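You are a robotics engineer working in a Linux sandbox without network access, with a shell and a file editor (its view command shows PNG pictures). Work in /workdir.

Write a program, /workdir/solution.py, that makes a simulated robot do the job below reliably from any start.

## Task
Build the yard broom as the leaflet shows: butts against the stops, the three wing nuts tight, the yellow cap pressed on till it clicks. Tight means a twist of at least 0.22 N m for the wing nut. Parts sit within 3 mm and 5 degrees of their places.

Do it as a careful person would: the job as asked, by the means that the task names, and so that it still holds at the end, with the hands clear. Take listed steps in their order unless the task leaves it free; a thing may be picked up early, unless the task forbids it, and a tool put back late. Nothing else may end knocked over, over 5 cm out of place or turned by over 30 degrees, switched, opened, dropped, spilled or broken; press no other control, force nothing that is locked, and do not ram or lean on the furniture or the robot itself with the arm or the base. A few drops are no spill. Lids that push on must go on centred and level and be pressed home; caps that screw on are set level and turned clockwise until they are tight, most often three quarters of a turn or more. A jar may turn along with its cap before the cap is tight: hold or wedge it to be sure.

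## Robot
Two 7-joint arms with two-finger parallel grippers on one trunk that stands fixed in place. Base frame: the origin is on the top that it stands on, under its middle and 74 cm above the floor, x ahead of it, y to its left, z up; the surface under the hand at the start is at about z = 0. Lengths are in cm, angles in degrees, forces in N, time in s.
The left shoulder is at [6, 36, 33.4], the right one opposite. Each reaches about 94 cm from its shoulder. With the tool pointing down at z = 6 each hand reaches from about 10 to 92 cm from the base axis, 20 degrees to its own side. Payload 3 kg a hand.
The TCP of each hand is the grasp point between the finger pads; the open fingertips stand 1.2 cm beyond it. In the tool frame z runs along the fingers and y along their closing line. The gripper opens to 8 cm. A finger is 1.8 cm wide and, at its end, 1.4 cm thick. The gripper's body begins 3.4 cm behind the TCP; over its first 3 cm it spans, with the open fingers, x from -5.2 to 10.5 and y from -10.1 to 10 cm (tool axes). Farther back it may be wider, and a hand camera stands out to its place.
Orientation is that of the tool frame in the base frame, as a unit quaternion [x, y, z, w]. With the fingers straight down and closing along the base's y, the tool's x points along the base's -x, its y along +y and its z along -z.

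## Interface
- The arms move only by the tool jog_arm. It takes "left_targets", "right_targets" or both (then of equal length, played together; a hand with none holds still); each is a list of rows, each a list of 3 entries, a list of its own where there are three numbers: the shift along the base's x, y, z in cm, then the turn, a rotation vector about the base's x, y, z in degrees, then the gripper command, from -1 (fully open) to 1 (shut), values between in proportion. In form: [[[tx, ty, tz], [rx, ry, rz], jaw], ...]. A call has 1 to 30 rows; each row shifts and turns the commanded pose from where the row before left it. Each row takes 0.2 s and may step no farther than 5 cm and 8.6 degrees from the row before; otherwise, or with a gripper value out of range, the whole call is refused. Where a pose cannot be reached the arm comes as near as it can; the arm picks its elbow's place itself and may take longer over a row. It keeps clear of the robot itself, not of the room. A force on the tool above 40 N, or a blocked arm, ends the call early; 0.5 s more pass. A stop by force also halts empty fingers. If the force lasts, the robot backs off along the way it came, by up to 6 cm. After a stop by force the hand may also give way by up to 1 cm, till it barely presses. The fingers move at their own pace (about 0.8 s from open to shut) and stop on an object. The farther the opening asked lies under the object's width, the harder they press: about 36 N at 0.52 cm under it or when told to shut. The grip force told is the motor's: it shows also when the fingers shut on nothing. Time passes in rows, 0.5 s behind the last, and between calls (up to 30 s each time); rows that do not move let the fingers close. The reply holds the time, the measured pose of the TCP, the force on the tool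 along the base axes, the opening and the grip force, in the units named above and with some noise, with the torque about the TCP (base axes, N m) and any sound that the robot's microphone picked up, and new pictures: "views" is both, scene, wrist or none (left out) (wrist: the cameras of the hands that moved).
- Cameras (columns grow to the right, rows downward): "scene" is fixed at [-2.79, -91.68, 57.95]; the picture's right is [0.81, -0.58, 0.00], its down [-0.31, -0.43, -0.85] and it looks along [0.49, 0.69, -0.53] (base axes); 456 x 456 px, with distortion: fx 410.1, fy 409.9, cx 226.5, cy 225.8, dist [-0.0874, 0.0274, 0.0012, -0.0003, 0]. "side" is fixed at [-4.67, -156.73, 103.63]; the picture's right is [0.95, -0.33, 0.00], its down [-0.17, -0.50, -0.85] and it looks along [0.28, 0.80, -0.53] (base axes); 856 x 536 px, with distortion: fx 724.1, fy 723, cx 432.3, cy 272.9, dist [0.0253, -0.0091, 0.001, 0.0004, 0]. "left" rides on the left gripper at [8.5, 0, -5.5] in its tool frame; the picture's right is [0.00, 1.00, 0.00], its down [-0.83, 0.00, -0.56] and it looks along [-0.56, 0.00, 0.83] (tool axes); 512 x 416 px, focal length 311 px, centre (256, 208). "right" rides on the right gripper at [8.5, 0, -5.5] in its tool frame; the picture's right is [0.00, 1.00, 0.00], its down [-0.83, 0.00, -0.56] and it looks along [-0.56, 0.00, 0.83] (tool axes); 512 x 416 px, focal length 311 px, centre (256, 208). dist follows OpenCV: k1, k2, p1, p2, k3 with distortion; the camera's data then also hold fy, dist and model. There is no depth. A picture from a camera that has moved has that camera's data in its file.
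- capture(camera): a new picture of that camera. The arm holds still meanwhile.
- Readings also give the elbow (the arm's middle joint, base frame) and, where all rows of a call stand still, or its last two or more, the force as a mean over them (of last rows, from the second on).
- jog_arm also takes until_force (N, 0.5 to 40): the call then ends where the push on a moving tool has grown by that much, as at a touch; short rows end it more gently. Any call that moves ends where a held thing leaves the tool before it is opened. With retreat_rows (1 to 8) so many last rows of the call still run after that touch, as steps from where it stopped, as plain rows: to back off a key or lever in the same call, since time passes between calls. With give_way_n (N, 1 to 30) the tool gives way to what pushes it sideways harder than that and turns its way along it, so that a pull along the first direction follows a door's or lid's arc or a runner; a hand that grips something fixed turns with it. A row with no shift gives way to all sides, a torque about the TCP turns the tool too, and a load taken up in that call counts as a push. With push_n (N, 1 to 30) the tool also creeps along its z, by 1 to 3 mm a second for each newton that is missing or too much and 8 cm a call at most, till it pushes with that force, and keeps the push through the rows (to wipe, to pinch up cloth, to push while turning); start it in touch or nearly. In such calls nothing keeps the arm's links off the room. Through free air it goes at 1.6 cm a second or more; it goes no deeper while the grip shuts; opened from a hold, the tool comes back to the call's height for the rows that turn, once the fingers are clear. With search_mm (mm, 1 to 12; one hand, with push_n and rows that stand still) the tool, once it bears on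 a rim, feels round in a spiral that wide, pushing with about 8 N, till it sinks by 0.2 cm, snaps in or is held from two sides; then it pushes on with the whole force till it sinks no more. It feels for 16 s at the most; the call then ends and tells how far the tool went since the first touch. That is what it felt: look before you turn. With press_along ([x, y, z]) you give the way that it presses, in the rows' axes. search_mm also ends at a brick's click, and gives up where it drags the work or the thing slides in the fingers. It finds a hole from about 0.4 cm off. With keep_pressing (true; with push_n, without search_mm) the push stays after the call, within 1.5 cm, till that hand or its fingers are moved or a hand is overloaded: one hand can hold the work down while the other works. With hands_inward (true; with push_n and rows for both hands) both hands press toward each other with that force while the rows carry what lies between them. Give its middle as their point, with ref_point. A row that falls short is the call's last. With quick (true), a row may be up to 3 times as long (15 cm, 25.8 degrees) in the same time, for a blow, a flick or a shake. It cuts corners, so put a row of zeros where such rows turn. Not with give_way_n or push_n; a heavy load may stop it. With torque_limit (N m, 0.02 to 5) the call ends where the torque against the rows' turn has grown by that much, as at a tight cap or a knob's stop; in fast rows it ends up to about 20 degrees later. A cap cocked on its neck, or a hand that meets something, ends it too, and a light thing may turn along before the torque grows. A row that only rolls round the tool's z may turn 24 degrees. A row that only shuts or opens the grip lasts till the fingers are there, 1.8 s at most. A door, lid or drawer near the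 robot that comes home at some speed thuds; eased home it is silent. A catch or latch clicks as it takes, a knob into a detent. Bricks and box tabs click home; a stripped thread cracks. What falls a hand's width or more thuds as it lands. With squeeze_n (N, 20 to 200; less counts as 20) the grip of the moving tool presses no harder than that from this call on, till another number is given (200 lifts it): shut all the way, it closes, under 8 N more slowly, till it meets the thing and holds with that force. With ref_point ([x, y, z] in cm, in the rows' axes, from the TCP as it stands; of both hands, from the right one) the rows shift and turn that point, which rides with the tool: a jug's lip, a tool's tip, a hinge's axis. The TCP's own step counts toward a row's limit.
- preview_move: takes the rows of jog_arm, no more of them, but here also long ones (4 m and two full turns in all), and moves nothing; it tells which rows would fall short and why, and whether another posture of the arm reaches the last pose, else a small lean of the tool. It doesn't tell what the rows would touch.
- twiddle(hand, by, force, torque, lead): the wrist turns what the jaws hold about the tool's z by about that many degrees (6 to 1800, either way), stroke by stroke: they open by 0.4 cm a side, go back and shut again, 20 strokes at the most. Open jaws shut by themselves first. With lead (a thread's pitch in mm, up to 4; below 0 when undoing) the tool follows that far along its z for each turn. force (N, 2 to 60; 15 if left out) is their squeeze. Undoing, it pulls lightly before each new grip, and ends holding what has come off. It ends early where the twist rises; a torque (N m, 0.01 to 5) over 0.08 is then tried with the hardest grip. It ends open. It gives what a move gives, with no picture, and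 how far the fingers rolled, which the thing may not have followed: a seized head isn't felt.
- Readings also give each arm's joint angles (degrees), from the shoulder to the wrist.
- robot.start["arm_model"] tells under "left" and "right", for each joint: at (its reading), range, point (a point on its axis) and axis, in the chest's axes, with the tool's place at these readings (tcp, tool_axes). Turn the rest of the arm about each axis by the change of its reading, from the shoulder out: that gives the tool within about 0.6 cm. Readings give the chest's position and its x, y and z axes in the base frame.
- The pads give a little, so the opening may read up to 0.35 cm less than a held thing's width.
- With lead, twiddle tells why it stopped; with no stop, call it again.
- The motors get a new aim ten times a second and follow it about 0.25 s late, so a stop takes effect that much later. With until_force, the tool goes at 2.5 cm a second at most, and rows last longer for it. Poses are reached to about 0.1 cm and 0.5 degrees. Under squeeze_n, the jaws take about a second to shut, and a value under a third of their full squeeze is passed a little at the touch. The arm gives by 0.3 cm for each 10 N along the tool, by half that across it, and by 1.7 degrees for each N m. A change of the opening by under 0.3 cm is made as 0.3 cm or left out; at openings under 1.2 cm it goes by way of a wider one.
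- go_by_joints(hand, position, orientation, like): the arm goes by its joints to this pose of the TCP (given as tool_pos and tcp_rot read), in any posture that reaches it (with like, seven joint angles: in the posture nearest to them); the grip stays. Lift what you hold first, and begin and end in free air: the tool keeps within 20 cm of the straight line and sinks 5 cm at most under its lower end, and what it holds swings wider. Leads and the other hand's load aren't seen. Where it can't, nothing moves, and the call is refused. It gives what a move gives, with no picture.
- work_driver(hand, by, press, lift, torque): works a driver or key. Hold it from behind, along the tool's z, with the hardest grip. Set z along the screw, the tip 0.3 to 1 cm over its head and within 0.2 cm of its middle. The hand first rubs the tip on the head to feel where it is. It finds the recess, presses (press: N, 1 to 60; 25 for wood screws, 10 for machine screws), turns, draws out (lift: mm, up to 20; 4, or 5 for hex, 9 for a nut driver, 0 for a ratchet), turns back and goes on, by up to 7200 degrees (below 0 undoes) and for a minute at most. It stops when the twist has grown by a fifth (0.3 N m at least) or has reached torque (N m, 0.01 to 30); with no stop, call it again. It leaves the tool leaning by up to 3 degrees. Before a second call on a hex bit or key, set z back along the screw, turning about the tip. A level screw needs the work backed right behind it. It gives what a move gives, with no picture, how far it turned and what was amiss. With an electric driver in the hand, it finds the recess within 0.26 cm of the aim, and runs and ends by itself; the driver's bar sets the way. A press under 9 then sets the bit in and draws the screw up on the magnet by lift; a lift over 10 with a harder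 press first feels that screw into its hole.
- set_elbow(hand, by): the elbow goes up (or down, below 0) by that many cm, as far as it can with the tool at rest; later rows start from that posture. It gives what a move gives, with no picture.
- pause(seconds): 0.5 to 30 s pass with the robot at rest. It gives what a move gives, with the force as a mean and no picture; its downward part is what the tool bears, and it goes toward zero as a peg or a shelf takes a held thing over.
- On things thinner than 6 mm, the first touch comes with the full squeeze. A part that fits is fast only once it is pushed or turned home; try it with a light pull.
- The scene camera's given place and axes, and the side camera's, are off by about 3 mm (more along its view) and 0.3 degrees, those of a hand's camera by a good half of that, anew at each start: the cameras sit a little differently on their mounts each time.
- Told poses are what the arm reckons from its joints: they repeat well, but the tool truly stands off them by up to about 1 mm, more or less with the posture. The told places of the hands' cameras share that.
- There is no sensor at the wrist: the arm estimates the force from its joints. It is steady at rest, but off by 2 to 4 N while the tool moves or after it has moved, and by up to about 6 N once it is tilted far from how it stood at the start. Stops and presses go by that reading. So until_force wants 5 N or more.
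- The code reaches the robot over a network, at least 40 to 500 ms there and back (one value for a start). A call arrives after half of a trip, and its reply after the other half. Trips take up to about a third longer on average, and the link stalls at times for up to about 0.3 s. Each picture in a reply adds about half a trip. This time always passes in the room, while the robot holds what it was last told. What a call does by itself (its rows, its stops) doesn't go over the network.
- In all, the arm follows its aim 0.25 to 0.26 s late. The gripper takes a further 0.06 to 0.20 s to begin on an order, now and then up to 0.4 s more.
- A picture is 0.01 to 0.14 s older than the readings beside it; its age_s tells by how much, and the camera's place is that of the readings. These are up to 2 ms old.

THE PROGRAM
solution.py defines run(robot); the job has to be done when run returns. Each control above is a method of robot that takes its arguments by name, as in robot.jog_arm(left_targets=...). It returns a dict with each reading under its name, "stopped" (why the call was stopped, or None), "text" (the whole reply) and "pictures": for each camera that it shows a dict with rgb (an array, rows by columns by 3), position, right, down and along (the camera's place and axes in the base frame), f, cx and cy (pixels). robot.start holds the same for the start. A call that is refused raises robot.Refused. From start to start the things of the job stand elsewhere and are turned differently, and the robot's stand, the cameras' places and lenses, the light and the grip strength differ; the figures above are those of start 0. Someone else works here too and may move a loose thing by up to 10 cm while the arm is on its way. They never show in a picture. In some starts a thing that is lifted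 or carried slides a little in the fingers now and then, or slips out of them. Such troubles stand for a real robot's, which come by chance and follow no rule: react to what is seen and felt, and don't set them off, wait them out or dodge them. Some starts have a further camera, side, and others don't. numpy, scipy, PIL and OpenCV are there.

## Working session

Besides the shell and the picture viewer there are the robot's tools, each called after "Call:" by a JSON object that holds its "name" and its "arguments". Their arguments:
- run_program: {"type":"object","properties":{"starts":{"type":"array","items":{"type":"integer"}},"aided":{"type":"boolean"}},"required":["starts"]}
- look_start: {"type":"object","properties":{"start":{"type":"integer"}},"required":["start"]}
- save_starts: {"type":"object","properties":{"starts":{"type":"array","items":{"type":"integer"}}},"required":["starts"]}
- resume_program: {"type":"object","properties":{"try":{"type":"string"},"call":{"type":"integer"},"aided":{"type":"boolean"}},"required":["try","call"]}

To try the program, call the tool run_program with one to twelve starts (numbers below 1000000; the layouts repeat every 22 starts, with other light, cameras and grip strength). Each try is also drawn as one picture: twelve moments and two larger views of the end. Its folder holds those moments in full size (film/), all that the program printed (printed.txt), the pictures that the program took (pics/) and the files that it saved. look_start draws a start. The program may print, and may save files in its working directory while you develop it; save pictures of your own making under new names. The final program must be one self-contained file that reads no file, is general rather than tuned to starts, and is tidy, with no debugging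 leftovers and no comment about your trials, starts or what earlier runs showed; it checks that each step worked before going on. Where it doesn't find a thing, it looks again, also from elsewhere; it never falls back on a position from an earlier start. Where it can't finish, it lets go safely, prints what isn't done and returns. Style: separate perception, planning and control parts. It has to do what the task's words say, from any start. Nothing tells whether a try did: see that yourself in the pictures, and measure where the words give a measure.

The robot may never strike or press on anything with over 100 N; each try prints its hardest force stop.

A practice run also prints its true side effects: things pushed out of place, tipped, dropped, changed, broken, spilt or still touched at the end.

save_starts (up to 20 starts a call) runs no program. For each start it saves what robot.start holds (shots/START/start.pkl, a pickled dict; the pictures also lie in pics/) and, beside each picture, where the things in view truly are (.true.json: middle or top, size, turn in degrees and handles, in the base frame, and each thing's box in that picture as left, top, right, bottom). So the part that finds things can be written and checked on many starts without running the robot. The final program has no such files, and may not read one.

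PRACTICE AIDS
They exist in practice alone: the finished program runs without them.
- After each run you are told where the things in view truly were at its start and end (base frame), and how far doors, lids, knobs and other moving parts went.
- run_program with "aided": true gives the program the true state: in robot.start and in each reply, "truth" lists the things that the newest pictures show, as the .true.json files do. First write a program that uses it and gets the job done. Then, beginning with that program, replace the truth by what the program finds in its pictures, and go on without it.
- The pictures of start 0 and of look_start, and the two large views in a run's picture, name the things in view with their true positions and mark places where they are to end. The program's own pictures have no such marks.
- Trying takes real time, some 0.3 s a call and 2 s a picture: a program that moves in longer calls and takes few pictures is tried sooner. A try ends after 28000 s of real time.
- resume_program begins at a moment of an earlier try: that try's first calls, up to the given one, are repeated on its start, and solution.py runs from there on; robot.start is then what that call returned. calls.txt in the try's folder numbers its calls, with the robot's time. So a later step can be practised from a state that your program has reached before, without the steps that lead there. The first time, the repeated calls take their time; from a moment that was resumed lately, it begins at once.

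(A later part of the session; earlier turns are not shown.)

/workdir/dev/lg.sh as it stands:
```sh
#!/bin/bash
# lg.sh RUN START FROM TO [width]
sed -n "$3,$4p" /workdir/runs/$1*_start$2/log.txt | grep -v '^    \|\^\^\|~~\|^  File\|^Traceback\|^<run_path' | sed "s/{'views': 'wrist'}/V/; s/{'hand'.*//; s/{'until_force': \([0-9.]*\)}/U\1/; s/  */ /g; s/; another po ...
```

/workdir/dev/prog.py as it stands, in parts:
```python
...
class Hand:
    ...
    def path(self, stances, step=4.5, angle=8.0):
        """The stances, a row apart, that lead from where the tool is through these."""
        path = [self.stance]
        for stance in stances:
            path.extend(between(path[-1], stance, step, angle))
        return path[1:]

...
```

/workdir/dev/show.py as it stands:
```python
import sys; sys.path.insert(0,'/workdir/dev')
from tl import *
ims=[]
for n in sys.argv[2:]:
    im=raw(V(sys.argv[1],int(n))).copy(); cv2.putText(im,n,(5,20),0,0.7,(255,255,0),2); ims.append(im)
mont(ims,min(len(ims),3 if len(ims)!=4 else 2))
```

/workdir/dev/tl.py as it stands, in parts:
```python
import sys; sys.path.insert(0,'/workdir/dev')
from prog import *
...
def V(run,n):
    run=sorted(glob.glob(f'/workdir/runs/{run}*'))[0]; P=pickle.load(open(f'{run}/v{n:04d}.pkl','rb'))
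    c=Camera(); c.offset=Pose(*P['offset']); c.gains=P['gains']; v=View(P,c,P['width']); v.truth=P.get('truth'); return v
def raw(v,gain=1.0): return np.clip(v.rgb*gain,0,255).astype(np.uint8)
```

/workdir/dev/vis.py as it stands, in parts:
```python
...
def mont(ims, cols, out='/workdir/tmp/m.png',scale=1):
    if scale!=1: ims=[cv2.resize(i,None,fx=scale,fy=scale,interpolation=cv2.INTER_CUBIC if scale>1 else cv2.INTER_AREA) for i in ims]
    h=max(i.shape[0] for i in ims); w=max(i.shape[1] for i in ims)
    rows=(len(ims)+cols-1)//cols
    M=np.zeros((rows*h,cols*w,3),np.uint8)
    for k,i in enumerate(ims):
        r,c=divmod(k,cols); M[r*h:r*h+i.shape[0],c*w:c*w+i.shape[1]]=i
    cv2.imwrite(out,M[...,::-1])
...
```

```bash
cd /workdir && dev/lg.sh 036 32 673 800 130 | grep -E "V *$|V |refit|in hand|width|TROUBLE|found|U6|U8" | cut -c1-150; echo; dev/lg.sh 036 28 404 470 150 | grep -v go_by
```

```text
 #439 613.7 R1 [39.09 31.94 8.59] [148. 0.8 0. ] F[ 1. -1.9 0.1] Mz-0.07 w3.25 e-1 V 
refit bundle (43.30,29.44,0.90 y147.8 t1.0,0.0) -> (43.41,29.64,0.90 y148.5 t1.0,0.0) 0.5 110
 #441 617.0 R7 [31.92 36.63 1.8 ] [148.4 1.3 0.1] F[-2. -0.5 -0.7] Mz0.15 w3.25 e-1 U8.0 
width 2.12 expected 2.0
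 #443 619.0 R1 [31.92 36.63 1.77] [148.4 1.3 0. ] F[-2. -0.5 -0.8] Mz0.15 w2.12 e-1 V 
in hand bundle [ 0. -0. 0.] [-0. -0. 0.] 0.0 48
TROUBLE the bundle is not in the fingers as it was taken
 #451 627.1 R6 [31.93 36.59 1.78] [148.4 1.3 -0.2] F[-0.4 -0.7 -1.6] Mz0.18 w2.12 e-2 U6.0 
 #454 630.5 R1 [32. 36.5 8.77] [148.4 1.3 -0.2] F[ 0.3 1.5 -1.4] Mz0.06 w3.32 e-2 V 
refit bundle (43.43,29.59,0.90 y148.4 t1.0,0.0) -> (44.93,28.82,0.90 y148.6 t1.0,0.0) 0.67 82
 #457 633.1 R1 [40.72 31.35 8.65] [148.5 1.2 -0. ] F[ 0. -1.6 0.5] Mz0.08 w3.32 e-2 V 
refit bundle (44.93,28.82,0.90 y148.6 t1.0,0.0) -> (44.83,28.83,0.90 y148.7 t1.0,0.0) 0.43 112
TROUBLE the bundle is not where it was
 #470 650.0 L1 [37.39 39.15 28.01] [ 20.3 -20. 0.3] F[ 0.4 1.5 -0.8] Mz0.07 w8.0 e-1 V 
found bundle (47.69,26.63,0.90 y148.2 t1.0,-0.0)
 #478 663.5 R1 [43.6 29.09 8.6 ] [148.5 0.9 0.1] F[-0.5 0.5 -1. ] Mz0.04 w3.42 e1 V 
refit bundle (47.69,26.63,0.90 y148.2 t1.0,-0.0) -> (48.43,26.52,0.90 y148.2 t1.0,-0.0) 0.48 112
 #480 666.9 R6 [34.78 34.88 1.83] [148.5 0.9 0.1] F[-0.6 0.5 -0.1] Mz0.11 w3.42 e0 U8.0 
width 1.94 expected 2.1
 #482 668.7 R1 [34.78 34.88 1.82] [148. 0.9 0.1] F[-0.1 0.1 -0.5] Mz0.12 w1.94 e1 V 
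in hand bundle [ 0.11 -0.01 -0.02] [ 0. 0.1 -0.07] 0.17 48
TROUBLE the bundle is not in the fingers as it was taken
 #490 676.5 R5 [34.8 34.9 1.84] [148. 0.9 0.1] F[ 0.4 0.2 -0.8] Mz0.12 w1.94 e1 U6.0 
 #493 679.6 R1 [34.92 34.86 8.85] [148.1 0.9 0. ] F[-0.2 0.6 -1.2] Mz0.02 w3.44 e1 V 
refit bundle (48.38,26.47,0.90 y148.0 t1.0,0.0) -> (48.55,26.53,0.90 y148.4 t1.0,0.0) 0.76 78
 #496 682.1 R1 [44.37 29.04 8.59] [148.4 0.8 -0.1] F[ 0.5 -1.1 -0.5] Mz0.01 w3.44 e1 V 
refit bundle (48.55,26.53,0.90 y148.4 t1.0,0.0) -> (49.19,26.13,0.90 y148.4 t1.0,0.0) 0.44 112
TROUBLE the bundle is not where it was

NEXT bundle right IN [ 46.08 -39.53 1.78 -90.35 1. 0.01] [ 25.71 16.02 2.1 124.66 -0. 0. ] (34.81,2.86,1.50 y124.7 t0.0,0.0)
 #252 455.8 R24 [ 46.18 -28.41 8.69] [-90.2 1.1 0. ] F[-0.2 0.1 0.2] Mz-0.11 w3.36 e5 
 #254 459.0 R1 [ 46.21 -28.41 8.69] [-90.2 1.1 -0.1] F[-0.3 0.5 0.1] Mz0.02 w3.36 e0 V 
refit bundle (46.18,-23.54,0.90 y-90.3 t1.0,0.0) -> (46.13,-23.55,0.90 y-90.0 t1.0,0.0) 0.88 109
 #255 460.9 R4 [ 46.06 -39.46 4.83] [-90.2 1.1 0.1] F[-0.7 0.1 1.9] Mz0.04 w3.36 e1 
 #256 462.9 R6 [ 45.98 -39.55 1.82] [-90.2 1.1 0.1] F[-0.4 0. 0.8] Mz0.02 w3.36 e1 U8.0 
 #257 464.4 R1 [ 45.97 -39.55 1.83] [-90.2 1.1 0.1] F[-0.5 -0.1 1.1] Mz0.01 w1.99 e1 
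width 1.99 expected 2.1
 #258 465.4 R1 [ 45.98 -39.55 1.83] [-90.2 1.1 0.1] F[-0.3 -0.1 0.9] Mz0.0 w1.99 e1 V 
in hand bundle [ 0.03 -0.01 0.01] [ 0. -0.13 -0.1 ] 0.65 48
 #259 467.2 R4 [ 45.97 -39.46 8.81] [-90. 1. 0.] F[ 0.5 -0.5 -0.1] Mz0.04 w1.99 e1 
 #261 473.6 R26 [27.07 12.37 8.86] [108.6 3. 0. ] F[ 0.7 -0.1 0.2] Mz-0.04 w1.99 e-8 
 #263 477.0 R3 [25.6 16.35 8.9 ] [123.5 3. 0.3] F[ 4.1 -2.1 0.2] Mz-0.6 w2.07 e-2 
 #264 478.0 R1 [25.59 16.35 8.9 ] [123.5 3. 0.3] F[ 4. -2. 0.1] Mz-0.59 w2.07 e-2 V 
in hand bundle [-0.09 0.04 0.09] [-0.01 -0.44 0.35] 0.33 48
 #265 479.4 R1 [25.4 16.38 5.62] [125.1 2.8 -0.2] F[ 2.3 -2.1 3.3] Mz-0.51 w2.16 e-2 
 #266 480.7 R4 [25.51 16.37 5.47] [124.8 2.7 -0.2] F[ 3.2 -1.3 -0.3] Mz-0.57 w2.13 e-2 U6.0 stopped in row 3 (right hand): the force on the tool chang
 #267 482.4 R1 [25.28 16.36 5.42] [126.3 2.7 -0.2] F[-0.3 -0.9 1.4] Mz-0.04 w3.05 e-2 
 #268 484.0 R4 [25.31 16.2 12.43] [126.3 2.7 -0.2] F[ 0. -0.1 0.6] Mz-0.04 w3.05 e-2 
 #270 487.4 R8 [33.02 10.01 14.05] [ 86.2 -20. -0.1] F[-1.4 0.6 0.2] Mz0.06 w8.01 e0 
 #271 488.4 R1 [33.01 10.01 14.04] [ 86.2 -20. -0.1] F[-1.2 0.8 0.2] Mz0.05 w8.01 e0 V 
refit shell (34.13,1.92,0.00 y-54.2 t0.0,0.0) -> (34.21,1.93,0.01 y-54.0 t0.0,0.0) 0.9 204
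SEATS [0.67, 0.4, 0.41, None]
 #273 490.4 R3 [31.62 12.09 10.97] [ 86.4 -20.1 -0.1] F[0.7 1. 0. ] Mz0.14 w8.01 e0 
 #274 491.4 R1 [31.63 12.07 11. ] [ 86.2 -20. -0.1] F[0.6 1.2 0.2] Mz0.14 w8.01 e0 V 
refit shell (34.21,1.93,0.00 y-54.0 t0.0,0.0) -> (34.23,1.94,0.01 y-54.2 t0.0,0.0) 0.84 126
SEATS [0.67, 0.4, 0.41, None]
TROUBLE a bundle does not lie in its groove
== checkpoint p6 at call 274
cpu 50
 #275 492.6 L1 [38.07 35.77 42.01] [-0.1 -0.5 0.2] F[ 1.9 -0.4 1.1] Mz-0.01 w3.25 e3 
 #276 493.8 L1 [38.07 35.77 42.01] [-0.1 -0.5 0.2] F[ 1.9 -0.4 1.1] Mz-0.01 w4.45 e3 
 #277 494.8 R1 [31.63 12.07 10.99] [ 86.2 -20. -0.1] F[0.9 1. 0. ] Mz0.14 w8.01 e0 
 #278 495.8 R1 [31.63 12.07 10.99] [ 86.2 -20. -0.1] F[0.8 1.1 0.1] Mz0.15 w8.01 e0 
 #279 497.4 R4 [31.74 13.39 17.69] [ 86.4 -20. -0.1] F[-1.1 1.1 0.5] Mz0.01 w8.01 e0 
 #280 preview ['right'] ['row 3, 4, 5 (row 3: meet the other arm; short by 3.3 cm and 25.0 degrees;AP)']
 #281 preview ['right'] ['row 2, 3, 4, 5 (row 2: meet the other arm; short by 1.1 cm and 11.0 degrees;AP)']
 #283 502.0 R14 [31.97 16.59 28. ] [ 6.1 -20.1 0. ] F[-0.5 -0.8 -0.1] Mz0.0 w8.01 e1 
 #284 503.0 R1 [31.97 16.6 27.99] [ 6.1 -20.1 0. ] F[-0.5 -0.9 -0.2] Mz0.0 w8.01 e1 V 
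found bundle (33.02,0.48,0.89 y119.5 t1.0,0.0)
NEXT bundle right IN [ 26.39 12.23 1.73 119.45 1. 0.01] [ 20.73 8.87 2.1 131.73 -0. 0. ] (29.72,-1.21,1.50 y131.7 t0.0,0.0)
 #286 508.6 R17 [30.64 4.75 8.6 ] [119.8 0.9 0.1] F[ 0.6 -0.5 1.8] Mz0.05 w3.3 e-1 
 #287 509.6 R1 [30.64 4.77 8.62] [119.7 0.9 0.1] F[ 0.7 -0.5 2. ] Mz0.06 w3.3 e-1 V 
refit bundle (33.02,0.48,0.89 y119.5 t1.0,0.0) -> (32.93,0.72,0.89 y118.7 t1.0,0.0) 0.45 108
 #288 511.4 R3 [26.41 12.51 4.76] [118.7 1.2 0. ] F[-0.1 0. 0.7] Mz0.05 w3.3 e-1 
 #289 513.4 R6 [26.42 12.62 1.78] [118.7 1.2 -0.1] F[-0.2 -0.7 0.4] Mz0.04 w3.3 e-1 U8.0 
 #290 514.6 R1 [26.42 12.6 1.76] [118.7 1.2 -0.1] F[-0.3 -0.4 0.4] Mz0.07 w1.9 e-1 
width 1.9 expected 2.0
 #291 515.6 R1 [26.42 12.6 1.76] [118.8 1.2 -0.1] F[-0.3 -0.5 0.5] Mz0.09 w1.9 e-1 V 
in hand bundle [ 0.01 -0.06 0.07] [ 0.02 -0.18 -0.34] 0.17 47
TROUBLE the bundle is not in the fingers as it was taken
```

```bash
cd /workdir && ls runs/036_start28/film runs/036_start28/pics | head -30; python3 dev/show.py 036_start32 439 443 457 478 482 496
```

```text
runs/036_start28/film:
00_0s.png
01_35s.png
02_61s.png
03_124s.png
04_157s.png
05_221s.png
06_276s.png
07_384s.png
08_481s.png
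09_664s.png
10_779s.png
11_870s.png

runs/036_start28/pics:
000_left.json
000_left.png
000_right.json
000_right.png
000_scene.json
000_scene.png
000_side.json
000_side.png
003_right.json
003_right.png
006_right.json
006_right.png
010_right.json
010_right.png
012_right.json
```

View /workdir/tmp/m.png

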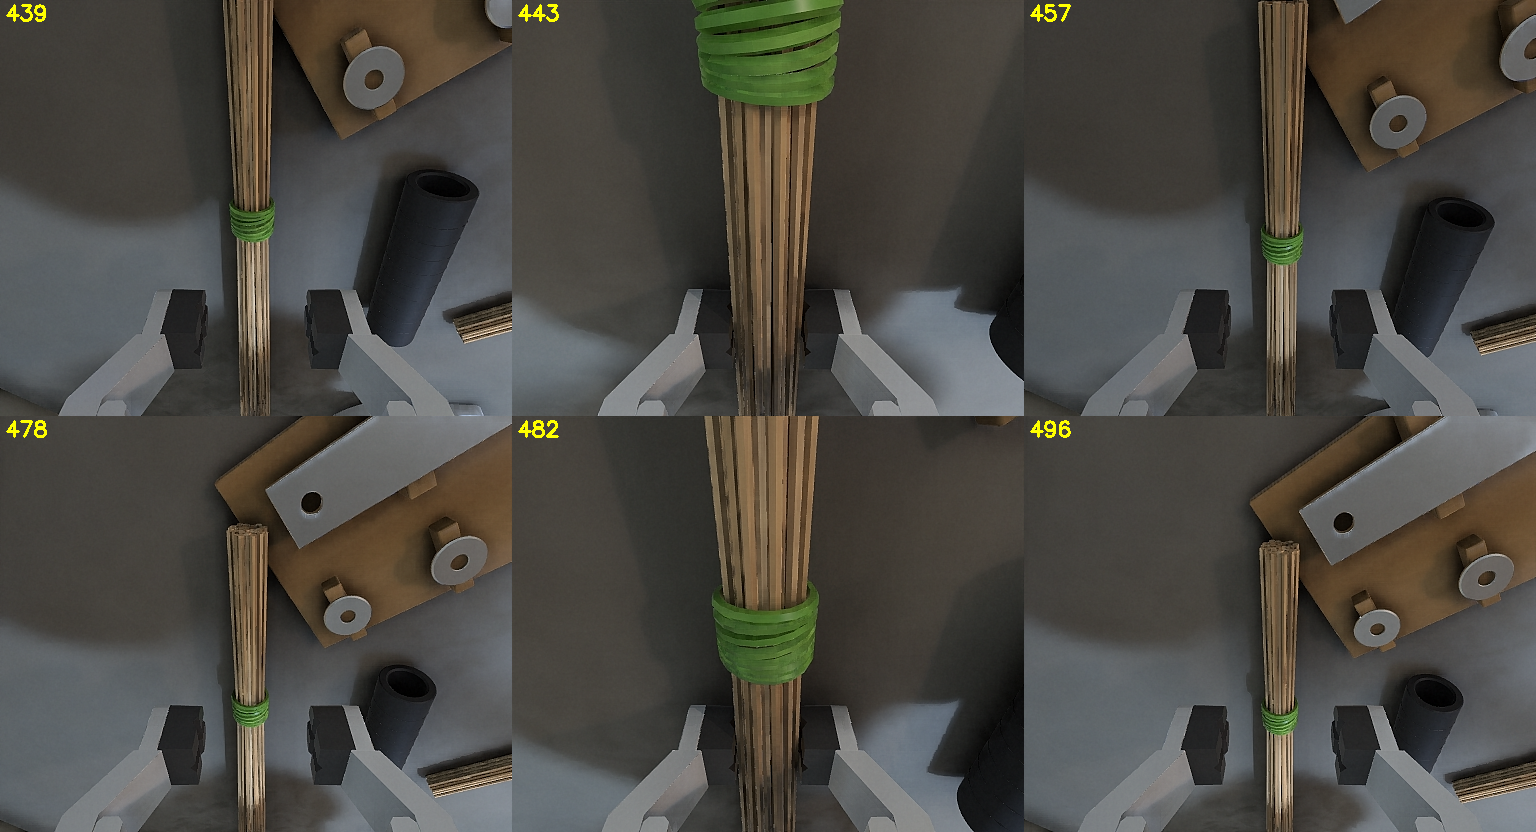

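View /workdir/runs/036_start28/film.png

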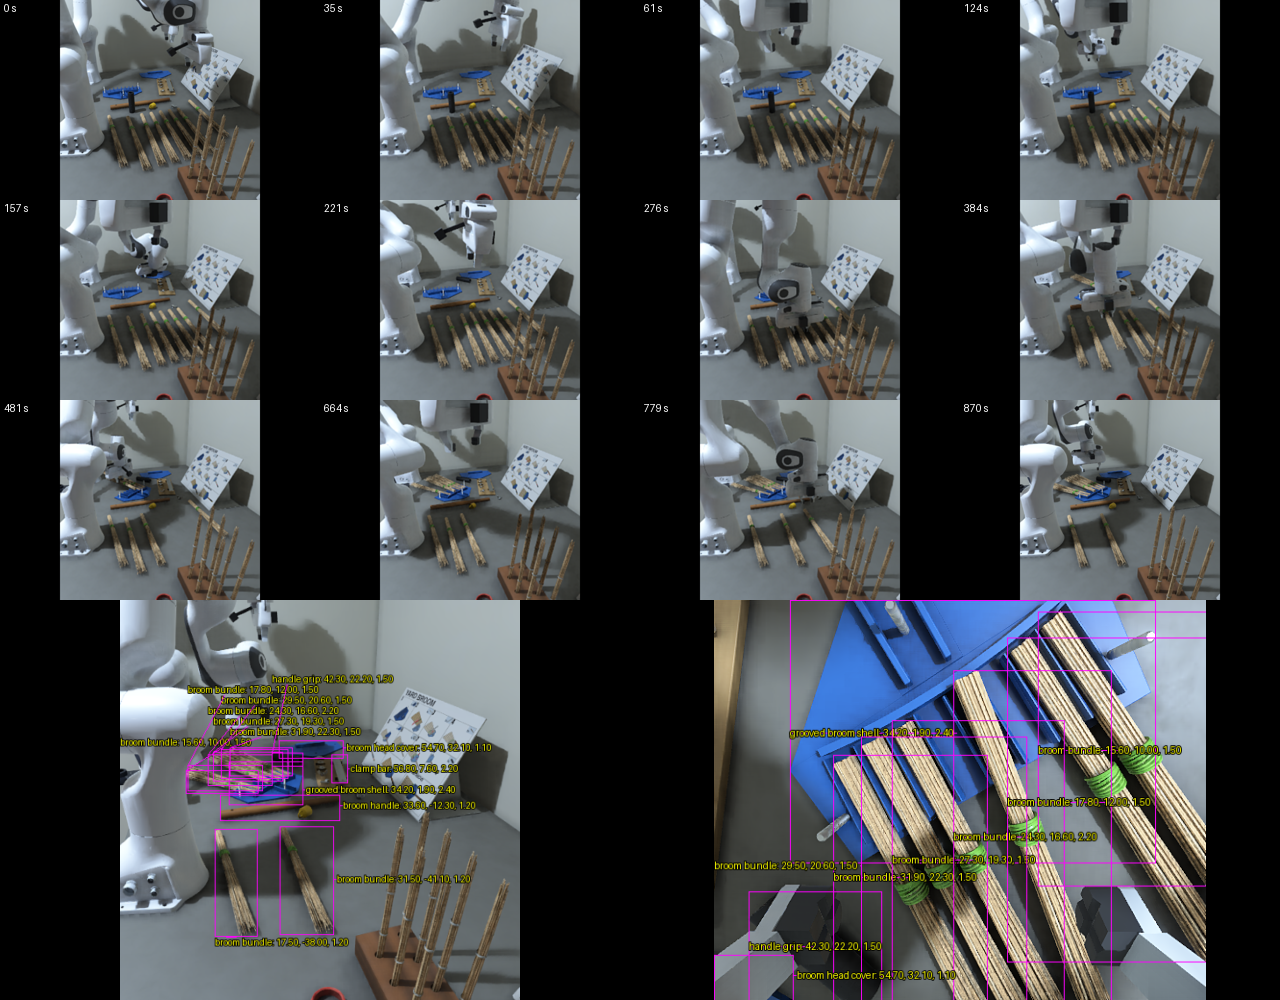

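```bash
cd /workdir && f(){ grep -n -E "^(NEXT|TROUBLE|found|SEATS|speck|stud|ring|depth|in hand|off|seated|NOT|refit (washer|wing|handle|grip))|held thing left.*now" runs/036_start$1/log.txt | grep -v run_path | awk -F: -v a=$2 -v b=$3 '$1>=a && $1<=b' | sed 's/  */ /g' | cut -c1-${4:-130}; }; f 24 780 1405; echo; f 31 700 960
```

```text
780:seated [-4. -0.03 3.28]
785:off (0.04,-0.02,-0.10 y-0.1 t-0.0,0.1)
788:NEXT handle right IN [ 20.55 11.29 1.5 271.62 -0. 0. ] [40.21 18.98 1.95 94.1 -0. 0. ] (40.98,8.20,1.65 y94.1 t0.0,0.0)
805:refit handle (20.25,22.08,1.20 y-88.4 t0.0,0.0) -> (20.25,22.29,1.20 y-87.5 t0.0,0.0) 0.15 136
806:TROUBLE the handle is not where it was
833:found handle (18.20,25.02,1.20 y-83.4 t0.0,0.0)
834:NEXT handle right IN [ 19.44 14.29 1.5 276.56 -0. 0. ] [40.2 19.08 1.95 93.83 -0. 0. ] (40.92,8.30,1.65 y93.8 t0.0,0.0)
841:refit handle (18.20,25.02,1.20 y-83.4 t0.0,0.0) -> (18.08,24.71,1.20 y-83.3 t0.0,0.0) 0.4 132
842:TROUBLE the handle is not where it was
869:found handle (18.35,22.39,1.20 y-83.1 t0.0,0.0)
870:NEXT handle right IN [ 19.65 11.67 1.5 276.89 -0. 0. ] [40.18 19.07 1.95 93.9 -0. 0. ] (40.92,8.29,1.65 y93.9 t0.0,0.0)
877:refit handle (18.35,22.39,1.20 y-83.1 t0.0,0.0) -> (18.39,22.22,1.20 y-83.3 t0.0,0.0) 0.62 134
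885:in hand handle [-0.07 -0.02 0.05] [-5.07 0.76 0.04] 0.69 51
888:in hand handle [0.01 0.01 0.05] [-0.29 0.46 -0.07] 0.78 51
892:in hand handle [0.03 0. 0.03] [-0. 0.26 -0.11] 0.73 52
894:seated [ 0.99 -0.06 1.74]
898:refit handle (40.92,8.30,1.65 y93.9 t0.0,0.0) -> (40.96,8.25,1.28 y94.0 t-0.5,-0.0) 0.66 140
899:off (-0.05,-0.04,-0.37 y0.1 t-0.5,-0.0)
902:NEXT cover left IN [60.43 51.76 1.95 8.37 -0. 0. ] [38.36 3.1 4.75 3.89 -0. 0. ] (40.99,7.21,2.80 y93.9 t0.0,0.0)
933:in hand cover [ 0.04 0. -0.01] [0.18 0.59 0.2 ] 0.85 46
936:in hand cover [-0. -0.02 0.03] [-0.28 0.01 -0.09] 0.91 46
941:in hand cover [-0.09 0.01 -0.02] [0.09 0.34 0.3 ] 0.74 46
943:seated [-0.07 -0.12 2.76]
948:off (-0.03,-0.05,-0.03 y0.2 t1.0,-0.1)
951:NEXT washer left IN [ 49.96 29.42 2.8 -178.7 -0. 0. ] [ 30.74 2.41 4.4 -85.91 -0. 0. ] (30.74,2.41,3.50 y94.1 t0.0,0.0)
960:refit washer (49.96,29.42,1.90 y1.3 t0.0,0.0) -> (50.12,29.47,1.90 y1.3 t0.0,0.0) 0.84 52
974:stud [-0.06 -0.04 0.02] 0.73 22
975: #685 958.9 L3 [30.84 2.65 6.9 ] [-85.7 -0.2 -0.2] F[-1. -0.3 0.3] Mz-0.03 w0.0 e1 stopped in row 3 (left hand): the held thin
976:TROUBLE the left arm was held up: stopped in row 3 (left hand): the held thing left the tool; the commanded pose is now the me
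1016:speck [52.35 16.38 1. ] [('(51.58,17.16,1.00 y0.0 t0.0,0.0)', np.float64(0.17), 52)]
1020:speck [51.45 25.98 1. ] [('(50.13,24.91,1.00 y0.0 t0.0,0.0)', np.float64(0.39), 52)]
1025:speck [49.65 15.48 1. ] [('(49.81,16.40,1.90 y0.0 t0.0,0.0)', np.float64(0.1), 52), ('(49.81,16.40,1.90 y0.0 t0.0,0.0)', np.f
1028:speck [50.25 18.48 1. ] [('(51.54,17.69,1.90 y0.0 t0.0,0.0)', np.float64(0.07), 52)]
1031:speck [50.25 23.58 1. ] [('(50.17,24.86,1.90 y0.0 t0.0,0.0)', np.float64(0.19), 52)]
1035:speck [52.95 12.78 1. ] [('(53.29,13.55,0.20 y0.0 t0.0,0.0)', np.float64(-0.1), 52)]
1039:speck [42.45 17.88 1. ] [('(42.49,19.04,1.90 y0.0 t0.0,0.0)', np.float64(-0.04), 52)]
1043:speck [59.25 22.68 1. ] [('(58.16,21.54,1.90 y0.0 t0.0,0.0)', np.float64(0.05), 52)]
1055:speck [13.95 33.78 1. ] [('(12.62,34.92,0.20 y0.0 t0.0,0.0)', np.float64(0.14), 19)]
1062:speck [49.65 37.68 1. ] [('(50.39,39.00,1.90 y0.0 t0.0,0.0)', np.float64(0.05), 52)]
1065:speck [51.45 40.38 1. ] [('(50.46,39.73,1.90 y0.0 t0.0,0.0)', np.float64(0.19), 52), ('(50.46,39.73,1.90 y0.0 t0.0,0.0)', np.
1084:speck [ 67.05 -18.43 1. ] [('(67.65,-19.33,0.20 y0.0 t0.0,0.0)', np.float64(0.51), 52)]
1085:found washer (67.65,-19.33,0.20 y0.0 t0.0,0.0)
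1086:NEXT washer left IN [ 49.84 34.42 2.8 -178.7 -0. 0. ] [ 30.82 2.47 4.4 -85.67 -0. 0. ] (30.82,2.47,3.50 y94.3 t0.0,0.0)
1099:refit washer (49.84,34.42,1.90 y1.3 t0.0,0.0) -> (49.97,34.47,1.90 y1.3 t0.0,0.0) 0.86 52
1115:stud [-0.06 -0.05 0.03] 0.68 22
1118:in hand washer [-0.11 0. 0.01] [0.01 1.24 0. ] 0.78 36
1122:depth -1.4315484694651612
1126:ring [ 0.03 -0.31 0.06] 0.9166666666666666
1129:NEXT washer right IN [ 67.65 -19.33 1.23 -0. -0. 0. ] [51.98 4.08 4.53 94.35 -0. 0. ] (51.98,4.08,3.50 y94.4 t0.0,0.0)
1139:refit washer (67.65,-19.33,0.20 y0.0 t0.0,0.0) -> (67.37,-19.24,1.90 y0.0 t0.0,0.0) 0.35 52
1140:TROUBLE the washer is not where it was
1171:speck [ 67.12 -18.58 1. ] [('(67.54,-19.24,1.90 y0.0 t0.0,0.0)', np.float64(0.44), 52)]
1174:speck [ 54.82 -26.98 1. ] [('(55.32,-25.60,1.90 y0.0 t0.0,0.0)', np.float64(0.08), 52)]
1177:speck [ 50.92 -27.88 1. ] [('(49.82,-26.46,1.90 y0.0 t0.0,0.0)', np.float64(0.05), 52)]
1180:speck [ 58.42 -25.78 1. ] [('(57.21,-24.79,0.20 y0.0 t0.0,0.0)', np.float64(0.09), 52)]
1183:speck [65.92 -6.28 1. ] [('(67.25,-4.99,1.90 y0.0 t0.0,0.0)', np.float64(0.01), 52)]
1186:speck [ 47.62 -28.18 1. ] [('(48.39,-26.88,0.20 y0.0 t0.0,0.0)', np.float64(0.09), 52)]
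1190:speck [ 44.02 -28.78 1. ] [('(43.05,-27.42,1.90 y0.0 t0.0,0.0)', np.float64(0.16), 52)]
1201:speck [49.72 18.32 1. ] [('(50.15,17.14,1.90 y0.0 t0.0,0.0)', np.float64(0.13), 52)]
1206:speck [49.72 15.62 1. ] [('(49.81,16.32,1.90 y0.0 t0.0,0.0)', np.float64(0.08), 52), ('(50.68,16.55,0.20 y0.0 t0.0,0.0)', np.
1210:speck [54.22 0.02 1. ] [('(54.54,1.47,1.90 y0.0 t0.0,0.0)', np.float64(0.04), 52), ('(54.54,1.47,1.90 y0.0 t0.0,0.0)', np.flo
1214:speck [58.42 14.42 1. ] [('(57.99,15.77,0.20 y0.0 t0.0,0.0)', np.float64(0.01), 52), ('(57.85,15.71,1.00 y0.0 t0.0,0.0)', np.
1217:speck [52.42 16.22 1. ] [('(51.55,17.18,1.00 y0.0 t0.0,0.0)', np.float64(0.12), 52)]
1224:speck [63.82 9.32 1. ] [('(62.38,9.02,1.90 y0.0 t0.0,0.0)', np.float64(0.0), 52)]
1230:speck [59.32 21.32 1. ] [('(58.14,21.48,0.20 y0.0 t0.0,0.0)', np.float64(0.04), 52)]
1255:speck [15.86 -8.87 1. ] [('(15.38,-8.70,1.90 y0.0 t0.0,0.0)', np.float64(0.13), 52)]
1267:speck [29.06 4.03 1. ] [('(30.42,2.66,1.90 y0.0 t0.0,0.0)', np.float64(0.04), 52), ('(30.36,2.82,3.60 y0.0 t0.0,0.0)', np.flo
1270:speck [ 32.96 -28.67 1. ] [('(32.34,-27.44,1.90 y0.0 t0.0,0.0)', np.float64(0.14), 52)]
1289:speck [74.15 39.49 1. ] [('(73.06,38.32,0.20 y0.0 t0.0,0.0)', np.float64(-0.12), 52)]
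1296:speck [50.45 26.29 1. ] [('(50.29,24.95,1.90 y0.0 t0.0,0.0)', np.float64(0.2), 52)]
1301:speck [50.15 23.59 1. ] [('(50.17,24.86,1.90 y0.0 t0.0,0.0)', np.float64(0.17), 52)]
1307:speck [65.15 34.99 1. ] [('(66.46,34.71,1.90 y0.0 t0.0,0.0)', np.float64(0.02), 52)]
1326:speck [13.32 -9.35 1. ] [('(13.82,-9.36,0.20 y0.0 t0.0,0.0)', np.float64(0.15), 52)]
1343:speck [51.36 39.55 1. ] [('(50.44,39.70,1.90 y0.0 t0.0,0.0)', np.float64(0.16), 52)]
1353:speck [40.26 40.75 1. ] [('(39.24,40.32,0.20 y0.0 t0.0,0.0)', np.float64(0.05), 52)]
1360:speck [30.66 1.45 1. ] [('(30.72,2.35,1.90 y0.0 t0.0,0.0)', np.float64(0.49), 52), ('(31.23,0.23,3.60 y0.0 t0.0,0.0)', np.flo
1361:found washer (31.23,0.23,3.60 y0.0 t0.0,0.0)
1362:NEXT washer left IN [49.73 39.42 2.8 1.3 -0. 0. ] [ 51.98 4.08 4.4 -115.65 -0. 0. ] (51.98,4.08,3.50 y-115.6 t0.0,0.0)
1369:refit washer (49.73,39.42,1.90 y1.3 t0.0,0.0) -> (49.78,39.41,1.90 y1.3 t0.0,0.0) 0.62 52
1388:stud [0.08 0.01 0.04] 0.68 22
1391:in hand washer [ 0.06 -0. -0.02] [-0.01 -1.64 0. ] 0.97 36
1394:depth -0.8807359871205591
1398:ring [0.07 0.06 0.02] 1.0
1401:TROUBLE the washer cannot be moved

707:in hand cover [ 0.03 0.01 -0.03] [-0.35 0.01 0.25] 0.87 45
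710:in hand cover [ 0.01 -0.02 0.04] [-0.26 0.17 -0.13] 0.96 46
714:in hand cover [0. 0. 0.] [ 0.11 -0.07 -0.06] 0.65 46
716:seated [ 0.02 -0.06 2.86]
721:off (0.06,-0.20,0.07 y0.2 t0.7,0.2)
724:NEXT washer left IN [ 49.92 39.91 2.81 -176.16 -14. 0. ] [ 23.26 12.11 4.4 -93.14 -14. 0. ] (23.26,12.11,3.50 y86.9 t0.0,0.0)
728:refit washer (49.92,39.91,1.91 y3.8 t0.0,0.0) -> (49.91,39.86,1.90 y3.8 t0.0,0.0) 0.83 52
738:stud [-0.1 -0.06 0.03] 0.73 22
741:in hand washer [ 0.02 0.01 -0.02] [ 0. -1.69 -0. ] 0.89 36
745:depth -0.9096681802362463
749:ring [-0.04 -0.09 0.02] 0.7222222222222222
752:NEXT washer left IN [ 50.26 34.92 2.81 -176.16 -0. 0. ] [ 44.6 11.04 4.4 -92.96 -0. 0. ] (44.60,11.04,3.50 y87.0 t0.0,0.0)
756:refit washer (50.26,34.92,1.91 y3.8 t0.0,0.0) -> (50.26,34.88,1.90 y3.8 t0.0,0.0) 0.78 52
767:stud [-0.11 -0.08 0.04] 0.82 22
770:in hand washer [ 0.13 -0. -0.1 ] [ 0. -3.46 -0. ] 0.83 36
774:depth -1.3705982342568301
778:ring [-0.4 -0.35 0.06] 0.6944444444444444
779:TROUBLE the washer does not lie on its stud
801:speck [52.24 22.56 1. ] [('(51.15,21.35,1.90 y0.0 t0.0,0.0)', np.float64(0.25), 52)]
807:speck [21.64 12.06 1. ] [('(22.82,13.04,1.90 y0.0 t0.0,0.0)', np.float64(0.12), 52), ('(23.12,12.31,3.60 y0.0 t0.0,0.0)', np.f
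815:speck [ 36.34 -29.94 1. ] [('(35.26,-29.10,1.90 y0.0 t0.0,0.0)', np.float64(0.0), 52)]
822:speck [ 41.14 -27.84 1. ] [('(41.27,-28.88,0.20 y0.0 t0.0,0.0)', np.float64(-0.04), 52)]
827:speck [49.84 20.46 1. ] [('(51.16,21.39,1.01 y0.0 t0.0,0.0)', np.float64(0.33), 52), ('(51.02,21.35,1.90 y0.0 t0.0,0.0)', np.f
830:speck [65.14 1.26 1. ] [('(66.08,2.06,1.90 y0.0 t0.0,0.0)', np.float64(0.18), 52)]
834:speck [ 24.94 -19.74 1. ] [('(26.23,-18.61,1.90 y0.0 t0.0,0.0)', np.float64(0.0), 52)]
838:speck [58.54 20.46 1. ] [('(57.93,21.38,0.20 y0.0 t0.0,0.0)', np.float64(0.0), 52), ('(57.93,21.38,1.01 y0.0 t0.0,0.0)', np.fl
843:speck [50.65 27.36 1. ] [('(50.81,26.36,1.90 y0.0 t0.0,0.0)', np.float64(0.14), 52)]
846:speck [50.65 31.86 1. ] [('(50.52,30.91,1.90 y0.0 t0.0,0.0)', np.float64(0.08), 52)]
850:speck [37.45 23.16 1. ] [('(38.46,21.97,0.20 y0.0 t0.0,0.0)', np.float64(0.13), 52), ('(36.14,23.49,3.60 y0.0 t0.0,0.0)', np.f
851:speck [ 5.95 27.06 1. ] []
854:speck [51.85 20.16 1. ] [('(51.00,21.37,1.01 y0.0 t0.0,0.0)', np.float64(0.28), 52), ('(51.10,21.32,1.90 y0.0 t0.0,0.0)', np.f
868:speck [78.55 46.3 1. ] [('(79.67,46.46,0.20 y0.0 t0.0,0.0)', np.float64(-0.12), 52)]
871:speck [49.75 24.7 1. ] [('(50.86,25.92,1.01 y0.0 t0.0,0.0)', np.float64(0.45), 52), ('(50.79,25.83,1.90 y0.0 t0.0,0.0)', np.fl
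878:speck [ 39.67 -20.3 1. ] [('(40.39,-19.30,1.90 y0.0 t0.0,0.0)', np.float64(0.12), 52)]
887:speck [75.67 46.52 1. ] [('(74.46,45.48,0.20 y0.0 t0.0,0.0)', np.float64(-0.07), 52)]
890:speck [49.57 46.52 1. ] [('(50.17,45.20,1.90 y0.0 t0.0,0.0)', np.float64(0.14), 52), ('(50.17,45.20,1.90 y0.0 t0.0,0.0)', np.f
899:speck [80.07 44.72 1. ] [('(81.16,43.66,0.20 y0.0 t0.0,0.0)', np.float64(-0.09), 52)]
902:speck [49.17 29.42 1. ] [('(50.46,30.32,1.90 y0.0 t0.0,0.0)', np.float64(0.21), 52), ('(50.46,30.32,1.90 y0.0 t0.0,0.0)', np.f
911:speck [44.67 53.84 1. ] [('(45.21,52.71,1.90 y0.0 t0.0,0.0)', np.float64(0.04), 52)]
914:speck [45.27 49.64 1. ] [('(46.30,50.96,0.20 y0.0 t0.0,0.0)', np.float64(-0.04), 52)]
923:speck [65.97 36.02 1. ] [('(65.74,36.43,0.20 y0.0 t0.0,0.0)', np.float64(-0.07), 52)]
928:speck [65.95 43.22 1. ] [('(67.17,41.94,0.20 y0.0 t0.0,0.0)', np.float64(0.03), 52)]
934:speck [51.2 44.63 1. ] [('(50.15,45.15,1.01 y0.0 t0.0,0.0)', np.float64(0.09), 52)]
937:speck [56.9 46.73 1. ] [('(56.34,46.26,0.20 y0.0 t0.0,0.0)', np.float64(0.0), 52), ('(56.26,47.04,1.01 y0.0 t0.0,0.0)', np.flo
942:speck [51.8 29.33 1. ] [('(50.55,30.31,1.90 y0.0 t0.0,0.0)', np.float64(0.2), 52)]
945:speck [52.7 25.13 1. ] [('(51.30,26.38,1.90 y0.0 t0.0,0.0)', np.float64(0.17), 52)]
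951:speck [55.4 55.13 1. ] [('(54.20,56.33,0.20 y0.0 t0.0,0.0)', np.float64(-0.03), 52)]
956:speck [47.58 46.84 1. ] [('(48.42,45.73,1.90 y0.0 t0.0,0.0)', np.float64(0.06), 52), ('(48.42,45.73,1.90 y0.0 t0.0,0.0)', np.f
957:TROUBLE a washer is not to be found
```

```bash
cd /workdir && dev/lg.sh 036 31 764 779 170;  dev/lg.sh 036 24 968 976 170; dev/lg.sh 036 24 1112 1126 170; grep -n " V *$\|views" runs/036_start24/log.txt | awk -F: '$1>976 && $1<1020 || $1>1355&&$1<1362' | cut -c1-90
```

```text
 #415 749.4 L13 [44.43 4.87 10.77] [-93.1 0.1 -0.6] F[-0.3 -1.4 0. ] Mz0.02 w1.97 e0 
 #416 750.4 L1 [44.46 4.9 10.78] [-92.6 -0.1 -0.2] F[-0.6 -1. 0.2] Mz0.0 w1.97 e0 V 
refit cover (34.20,15.50,2.80 y87.0 t0.0,0.0) -> (34.20,15.44,2.80 y86.9 t0.0,-0.0) 0.83 42
stud [-0.11 -0.08 0.04] 0.82 22
 #417 752.0 L3 [44.65 11.02 6.96] [-93.1 0. -0.2] F[-0.4 -2.3 0.1] Mz0.02 w1.97 e0 
 #418 753.0 L1 [44.63 11.02 6.93] [-93.2 0. -0.2] F[-1.1 -2.1 -1.6] Mz-0.16 w1.97 e0 V 
in hand washer [ 0.13 -0. -0.1 ] [ 0. -3.46 -0. ] 0.83 36
 #419 755.0 L5 [44.65 10.96 6.26] [-92.8 0. -0.2] F[-1.2 0.6 -0.1] Mz-0.15 w1.97 e0 
 #420 757.3 L13 [44.68 10.99 5.82] [-92.8 0. -0.2] F[-0.8 -1.6 -0.5] Mz0.1 w1.97 e0 U7.0 stopped in row 7 (left hand): the force on the tool changed by as much as was ask
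 #421 776.1 L2 [44.64 10.64 4.54] [-93.9 -0. 0. ] F[ 0.9 -1.7 2.3] Mz-0.12 w1.97 e1 {'push_n': 5, 'search_mm': 3} {'the left tool went since the first touch': [0.0, -0.31
depth -1.3705982342568301
 #422 777.5 L1 [44.57 10.67 4.52] [-93.9 -0. 0. ] F[ 1.9 -1. 2.1] Mz-0.1 w3.32 e1 
 #423 779.1 L4 [44.52 10.77 11.38] [-92.9 -0. 0.2] F[-0.9 -0.7 -0.4] Mz-0.08 w3.35 e0 
 #424 780.1 L1 [44.55 10.67 11.38] [-92.9 -0. 0. ] F[-1.7 -1. 0. ] Mz-0.08 w3.35 e0 V 
ring [-0.4 -0.35 0.06] 0.6944444444444444
TROUBLE the washer does not lie on its stud
 #680 952.8 L4 [45.42 21.24 10.09] [-155.6 0.3 -0.3] F[-1.1 0.4 0.1] Mz0.12 w1.92 e0 
 #681 954.4 L4 [39.04 10.16 10.36] [-125. -0. 0.] F[ 0.3 1.6 -0.2] Mz0.05 w1.92 e0 
 #682 955.8 L4 [32.81 -0.85 10.73] [-93.6 -0.2 0.1] F[0.2 1.7 0. ] Mz-0.15 w1.92 e1 
 #683 956.8 L2 [31.25 -3.71 10.8 ] [-86.1 0.4 0.1] F[0.2 0.3 0.4] Mz0.08 w1.92 e1 
 #684 957.6 L1 [31.27 -3.69 10.81] [-86.1 0.4 0.1] F[0.1 0.3 0.5] Mz0.07 w1.92 e1 V 
refit cover (41.04,7.07,2.80 y94.1 t0.0,0.0) -> (41.10,7.18,2.83 y94.3 t-0.0,0.1) 0.8 40
stud [-0.06 -0.04 0.02] 0.73 22
 #685 958.9 L3 [30.84 2.65 6.9 ] [-85.7 -0.2 -0.2] F[-1. -0.3 0.3] Mz-0.03 w0.0 e1 stopped in row 3 (left hand): the held thing left the tool; the commanded pose is now t
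TROUBLE the left arm was held up: stopped in row 3 (left hand): the held thing left the tool; the commanded pose is now the measured one
 #813 1129.4 L3 [31.23 -3.64 10.86] [-85.8 -0. 0. ] F[0.5 1.2 0.7] Mz-0.04 w1.92 e0 
 #814 1130.2 L1 [31.25 -3.62 10.87] [-85.9 0. 0.2] F[0.5 1.2 0.6] Mz-0.05 w1.92 e0 V 
refit cover (41.10,7.18,2.80 y94.3 t0.0,0.0) -> (41.11,7.18,2.84 y94.4 t-0.1,0.0) 0.79 42
stud [-0.06 -0.05 0.03] 0.68 22
 #815 1131.5 L3 [30.86 2.63 6.86] [-85.4 -0. -0.3] F[-1.1 -0.1 2.3] Mz-0.06 w1.92 e0 
 #816 1132.3 L1 [30.86 2.61 6.89] [-85.4 -0. -0.3] F[-1. -0.3 2.3] Mz-0.07 w1.92 e0 V 
in hand washer [-0.11 0. 0.01] [0.01 1.24 0. ] 0.78 36
 #817 1134.0 L5 [30.83 2.61 6.19] [-85.9 0.1 0.1] F[0.3 1. 1.6] Mz0.05 w1.92 e0 
 #818 1136.0 L12 [30.85 2.64 5.84] [-85.9 0.1 0.1] F[-0.2 -0.8 0.5] Mz0.08 w1.92 e0 U7.0 stopped in row 7 (left hand): the force on the tool changed by as much as was ask
 #819 1154.5 L2 [30.93 2.33 4.49] [-86.4 -0.1 0.1] F[3.9 3.9 4.8] Mz0.02 w1.92 e0 {'push_n': 5, 'search_mm': 3} {'the left tool went since the first touch': [0.05, -0.28,
depth -1.4315484694651612
 #820 1156.0 L1 [30.91 2.33 4.51] [-86.5 -0.2 0.1] F[1.4 1.4 2.1] Mz0.0 w3.43 e0 
 #821 1157.4 L4 [30.78 2.31 11.34] [-85.9 -0.1 0.1] F[-0.3 0.1 -0.4] Mz0.07 w3.43 e0 
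 #822 1158.2 L1 [30.79 2.29 11.32] [-85.9 -0.2 0.1] F[-0.4 0.1 -0.3] Mz0.08 w3.43 e0 V 
ring [ 0.03 -0.31 0.06] 0.9166666666666666
1006:  #702 980.2 R1 [36.11  5.51 27.89] [ 29.7 -20.5   0.1] F[0.3 1.3 1.5] Mz0.01 w7.99 e
1015:  #713 997.8 L1 [58.15 18.61  9.09] [ 20.1 -19.3   0. ] F[0.3 1.5 0.9] Mz-0.05 w7.99 
1019:  #717 1001.0 L1 [57.21 28.23  8.84] [ 20.  -19.7   0.2] F[0.  2.  0.1] Mz-0.03 w7.99
1359:  #1052 1457.1 R1 [36.06  4.55  8.86] [ 30.4 -20.   -0.2] F[-1.   1.6 -0.4] Mz0.17 w7
```

```bash
cd /workdir && python3 - <<'E'
import sys; sys.path.insert(0,'/workdir/dev')
from tl import *
ims=[]
for r,n in [('036_start31',416),('036_start31',418),('036_start31',424),('036_start24',702),('036_start24',822),('036_start24',1052)]:
    im=raw(V(r,n),1.3).copy(); cv2.putText(im,r[-2:]+':'+str(n),(5,20),0,0.7,(255,255,0),2); ims.append(im)
mont(ims,3)
E
```

```text
(no output)
```

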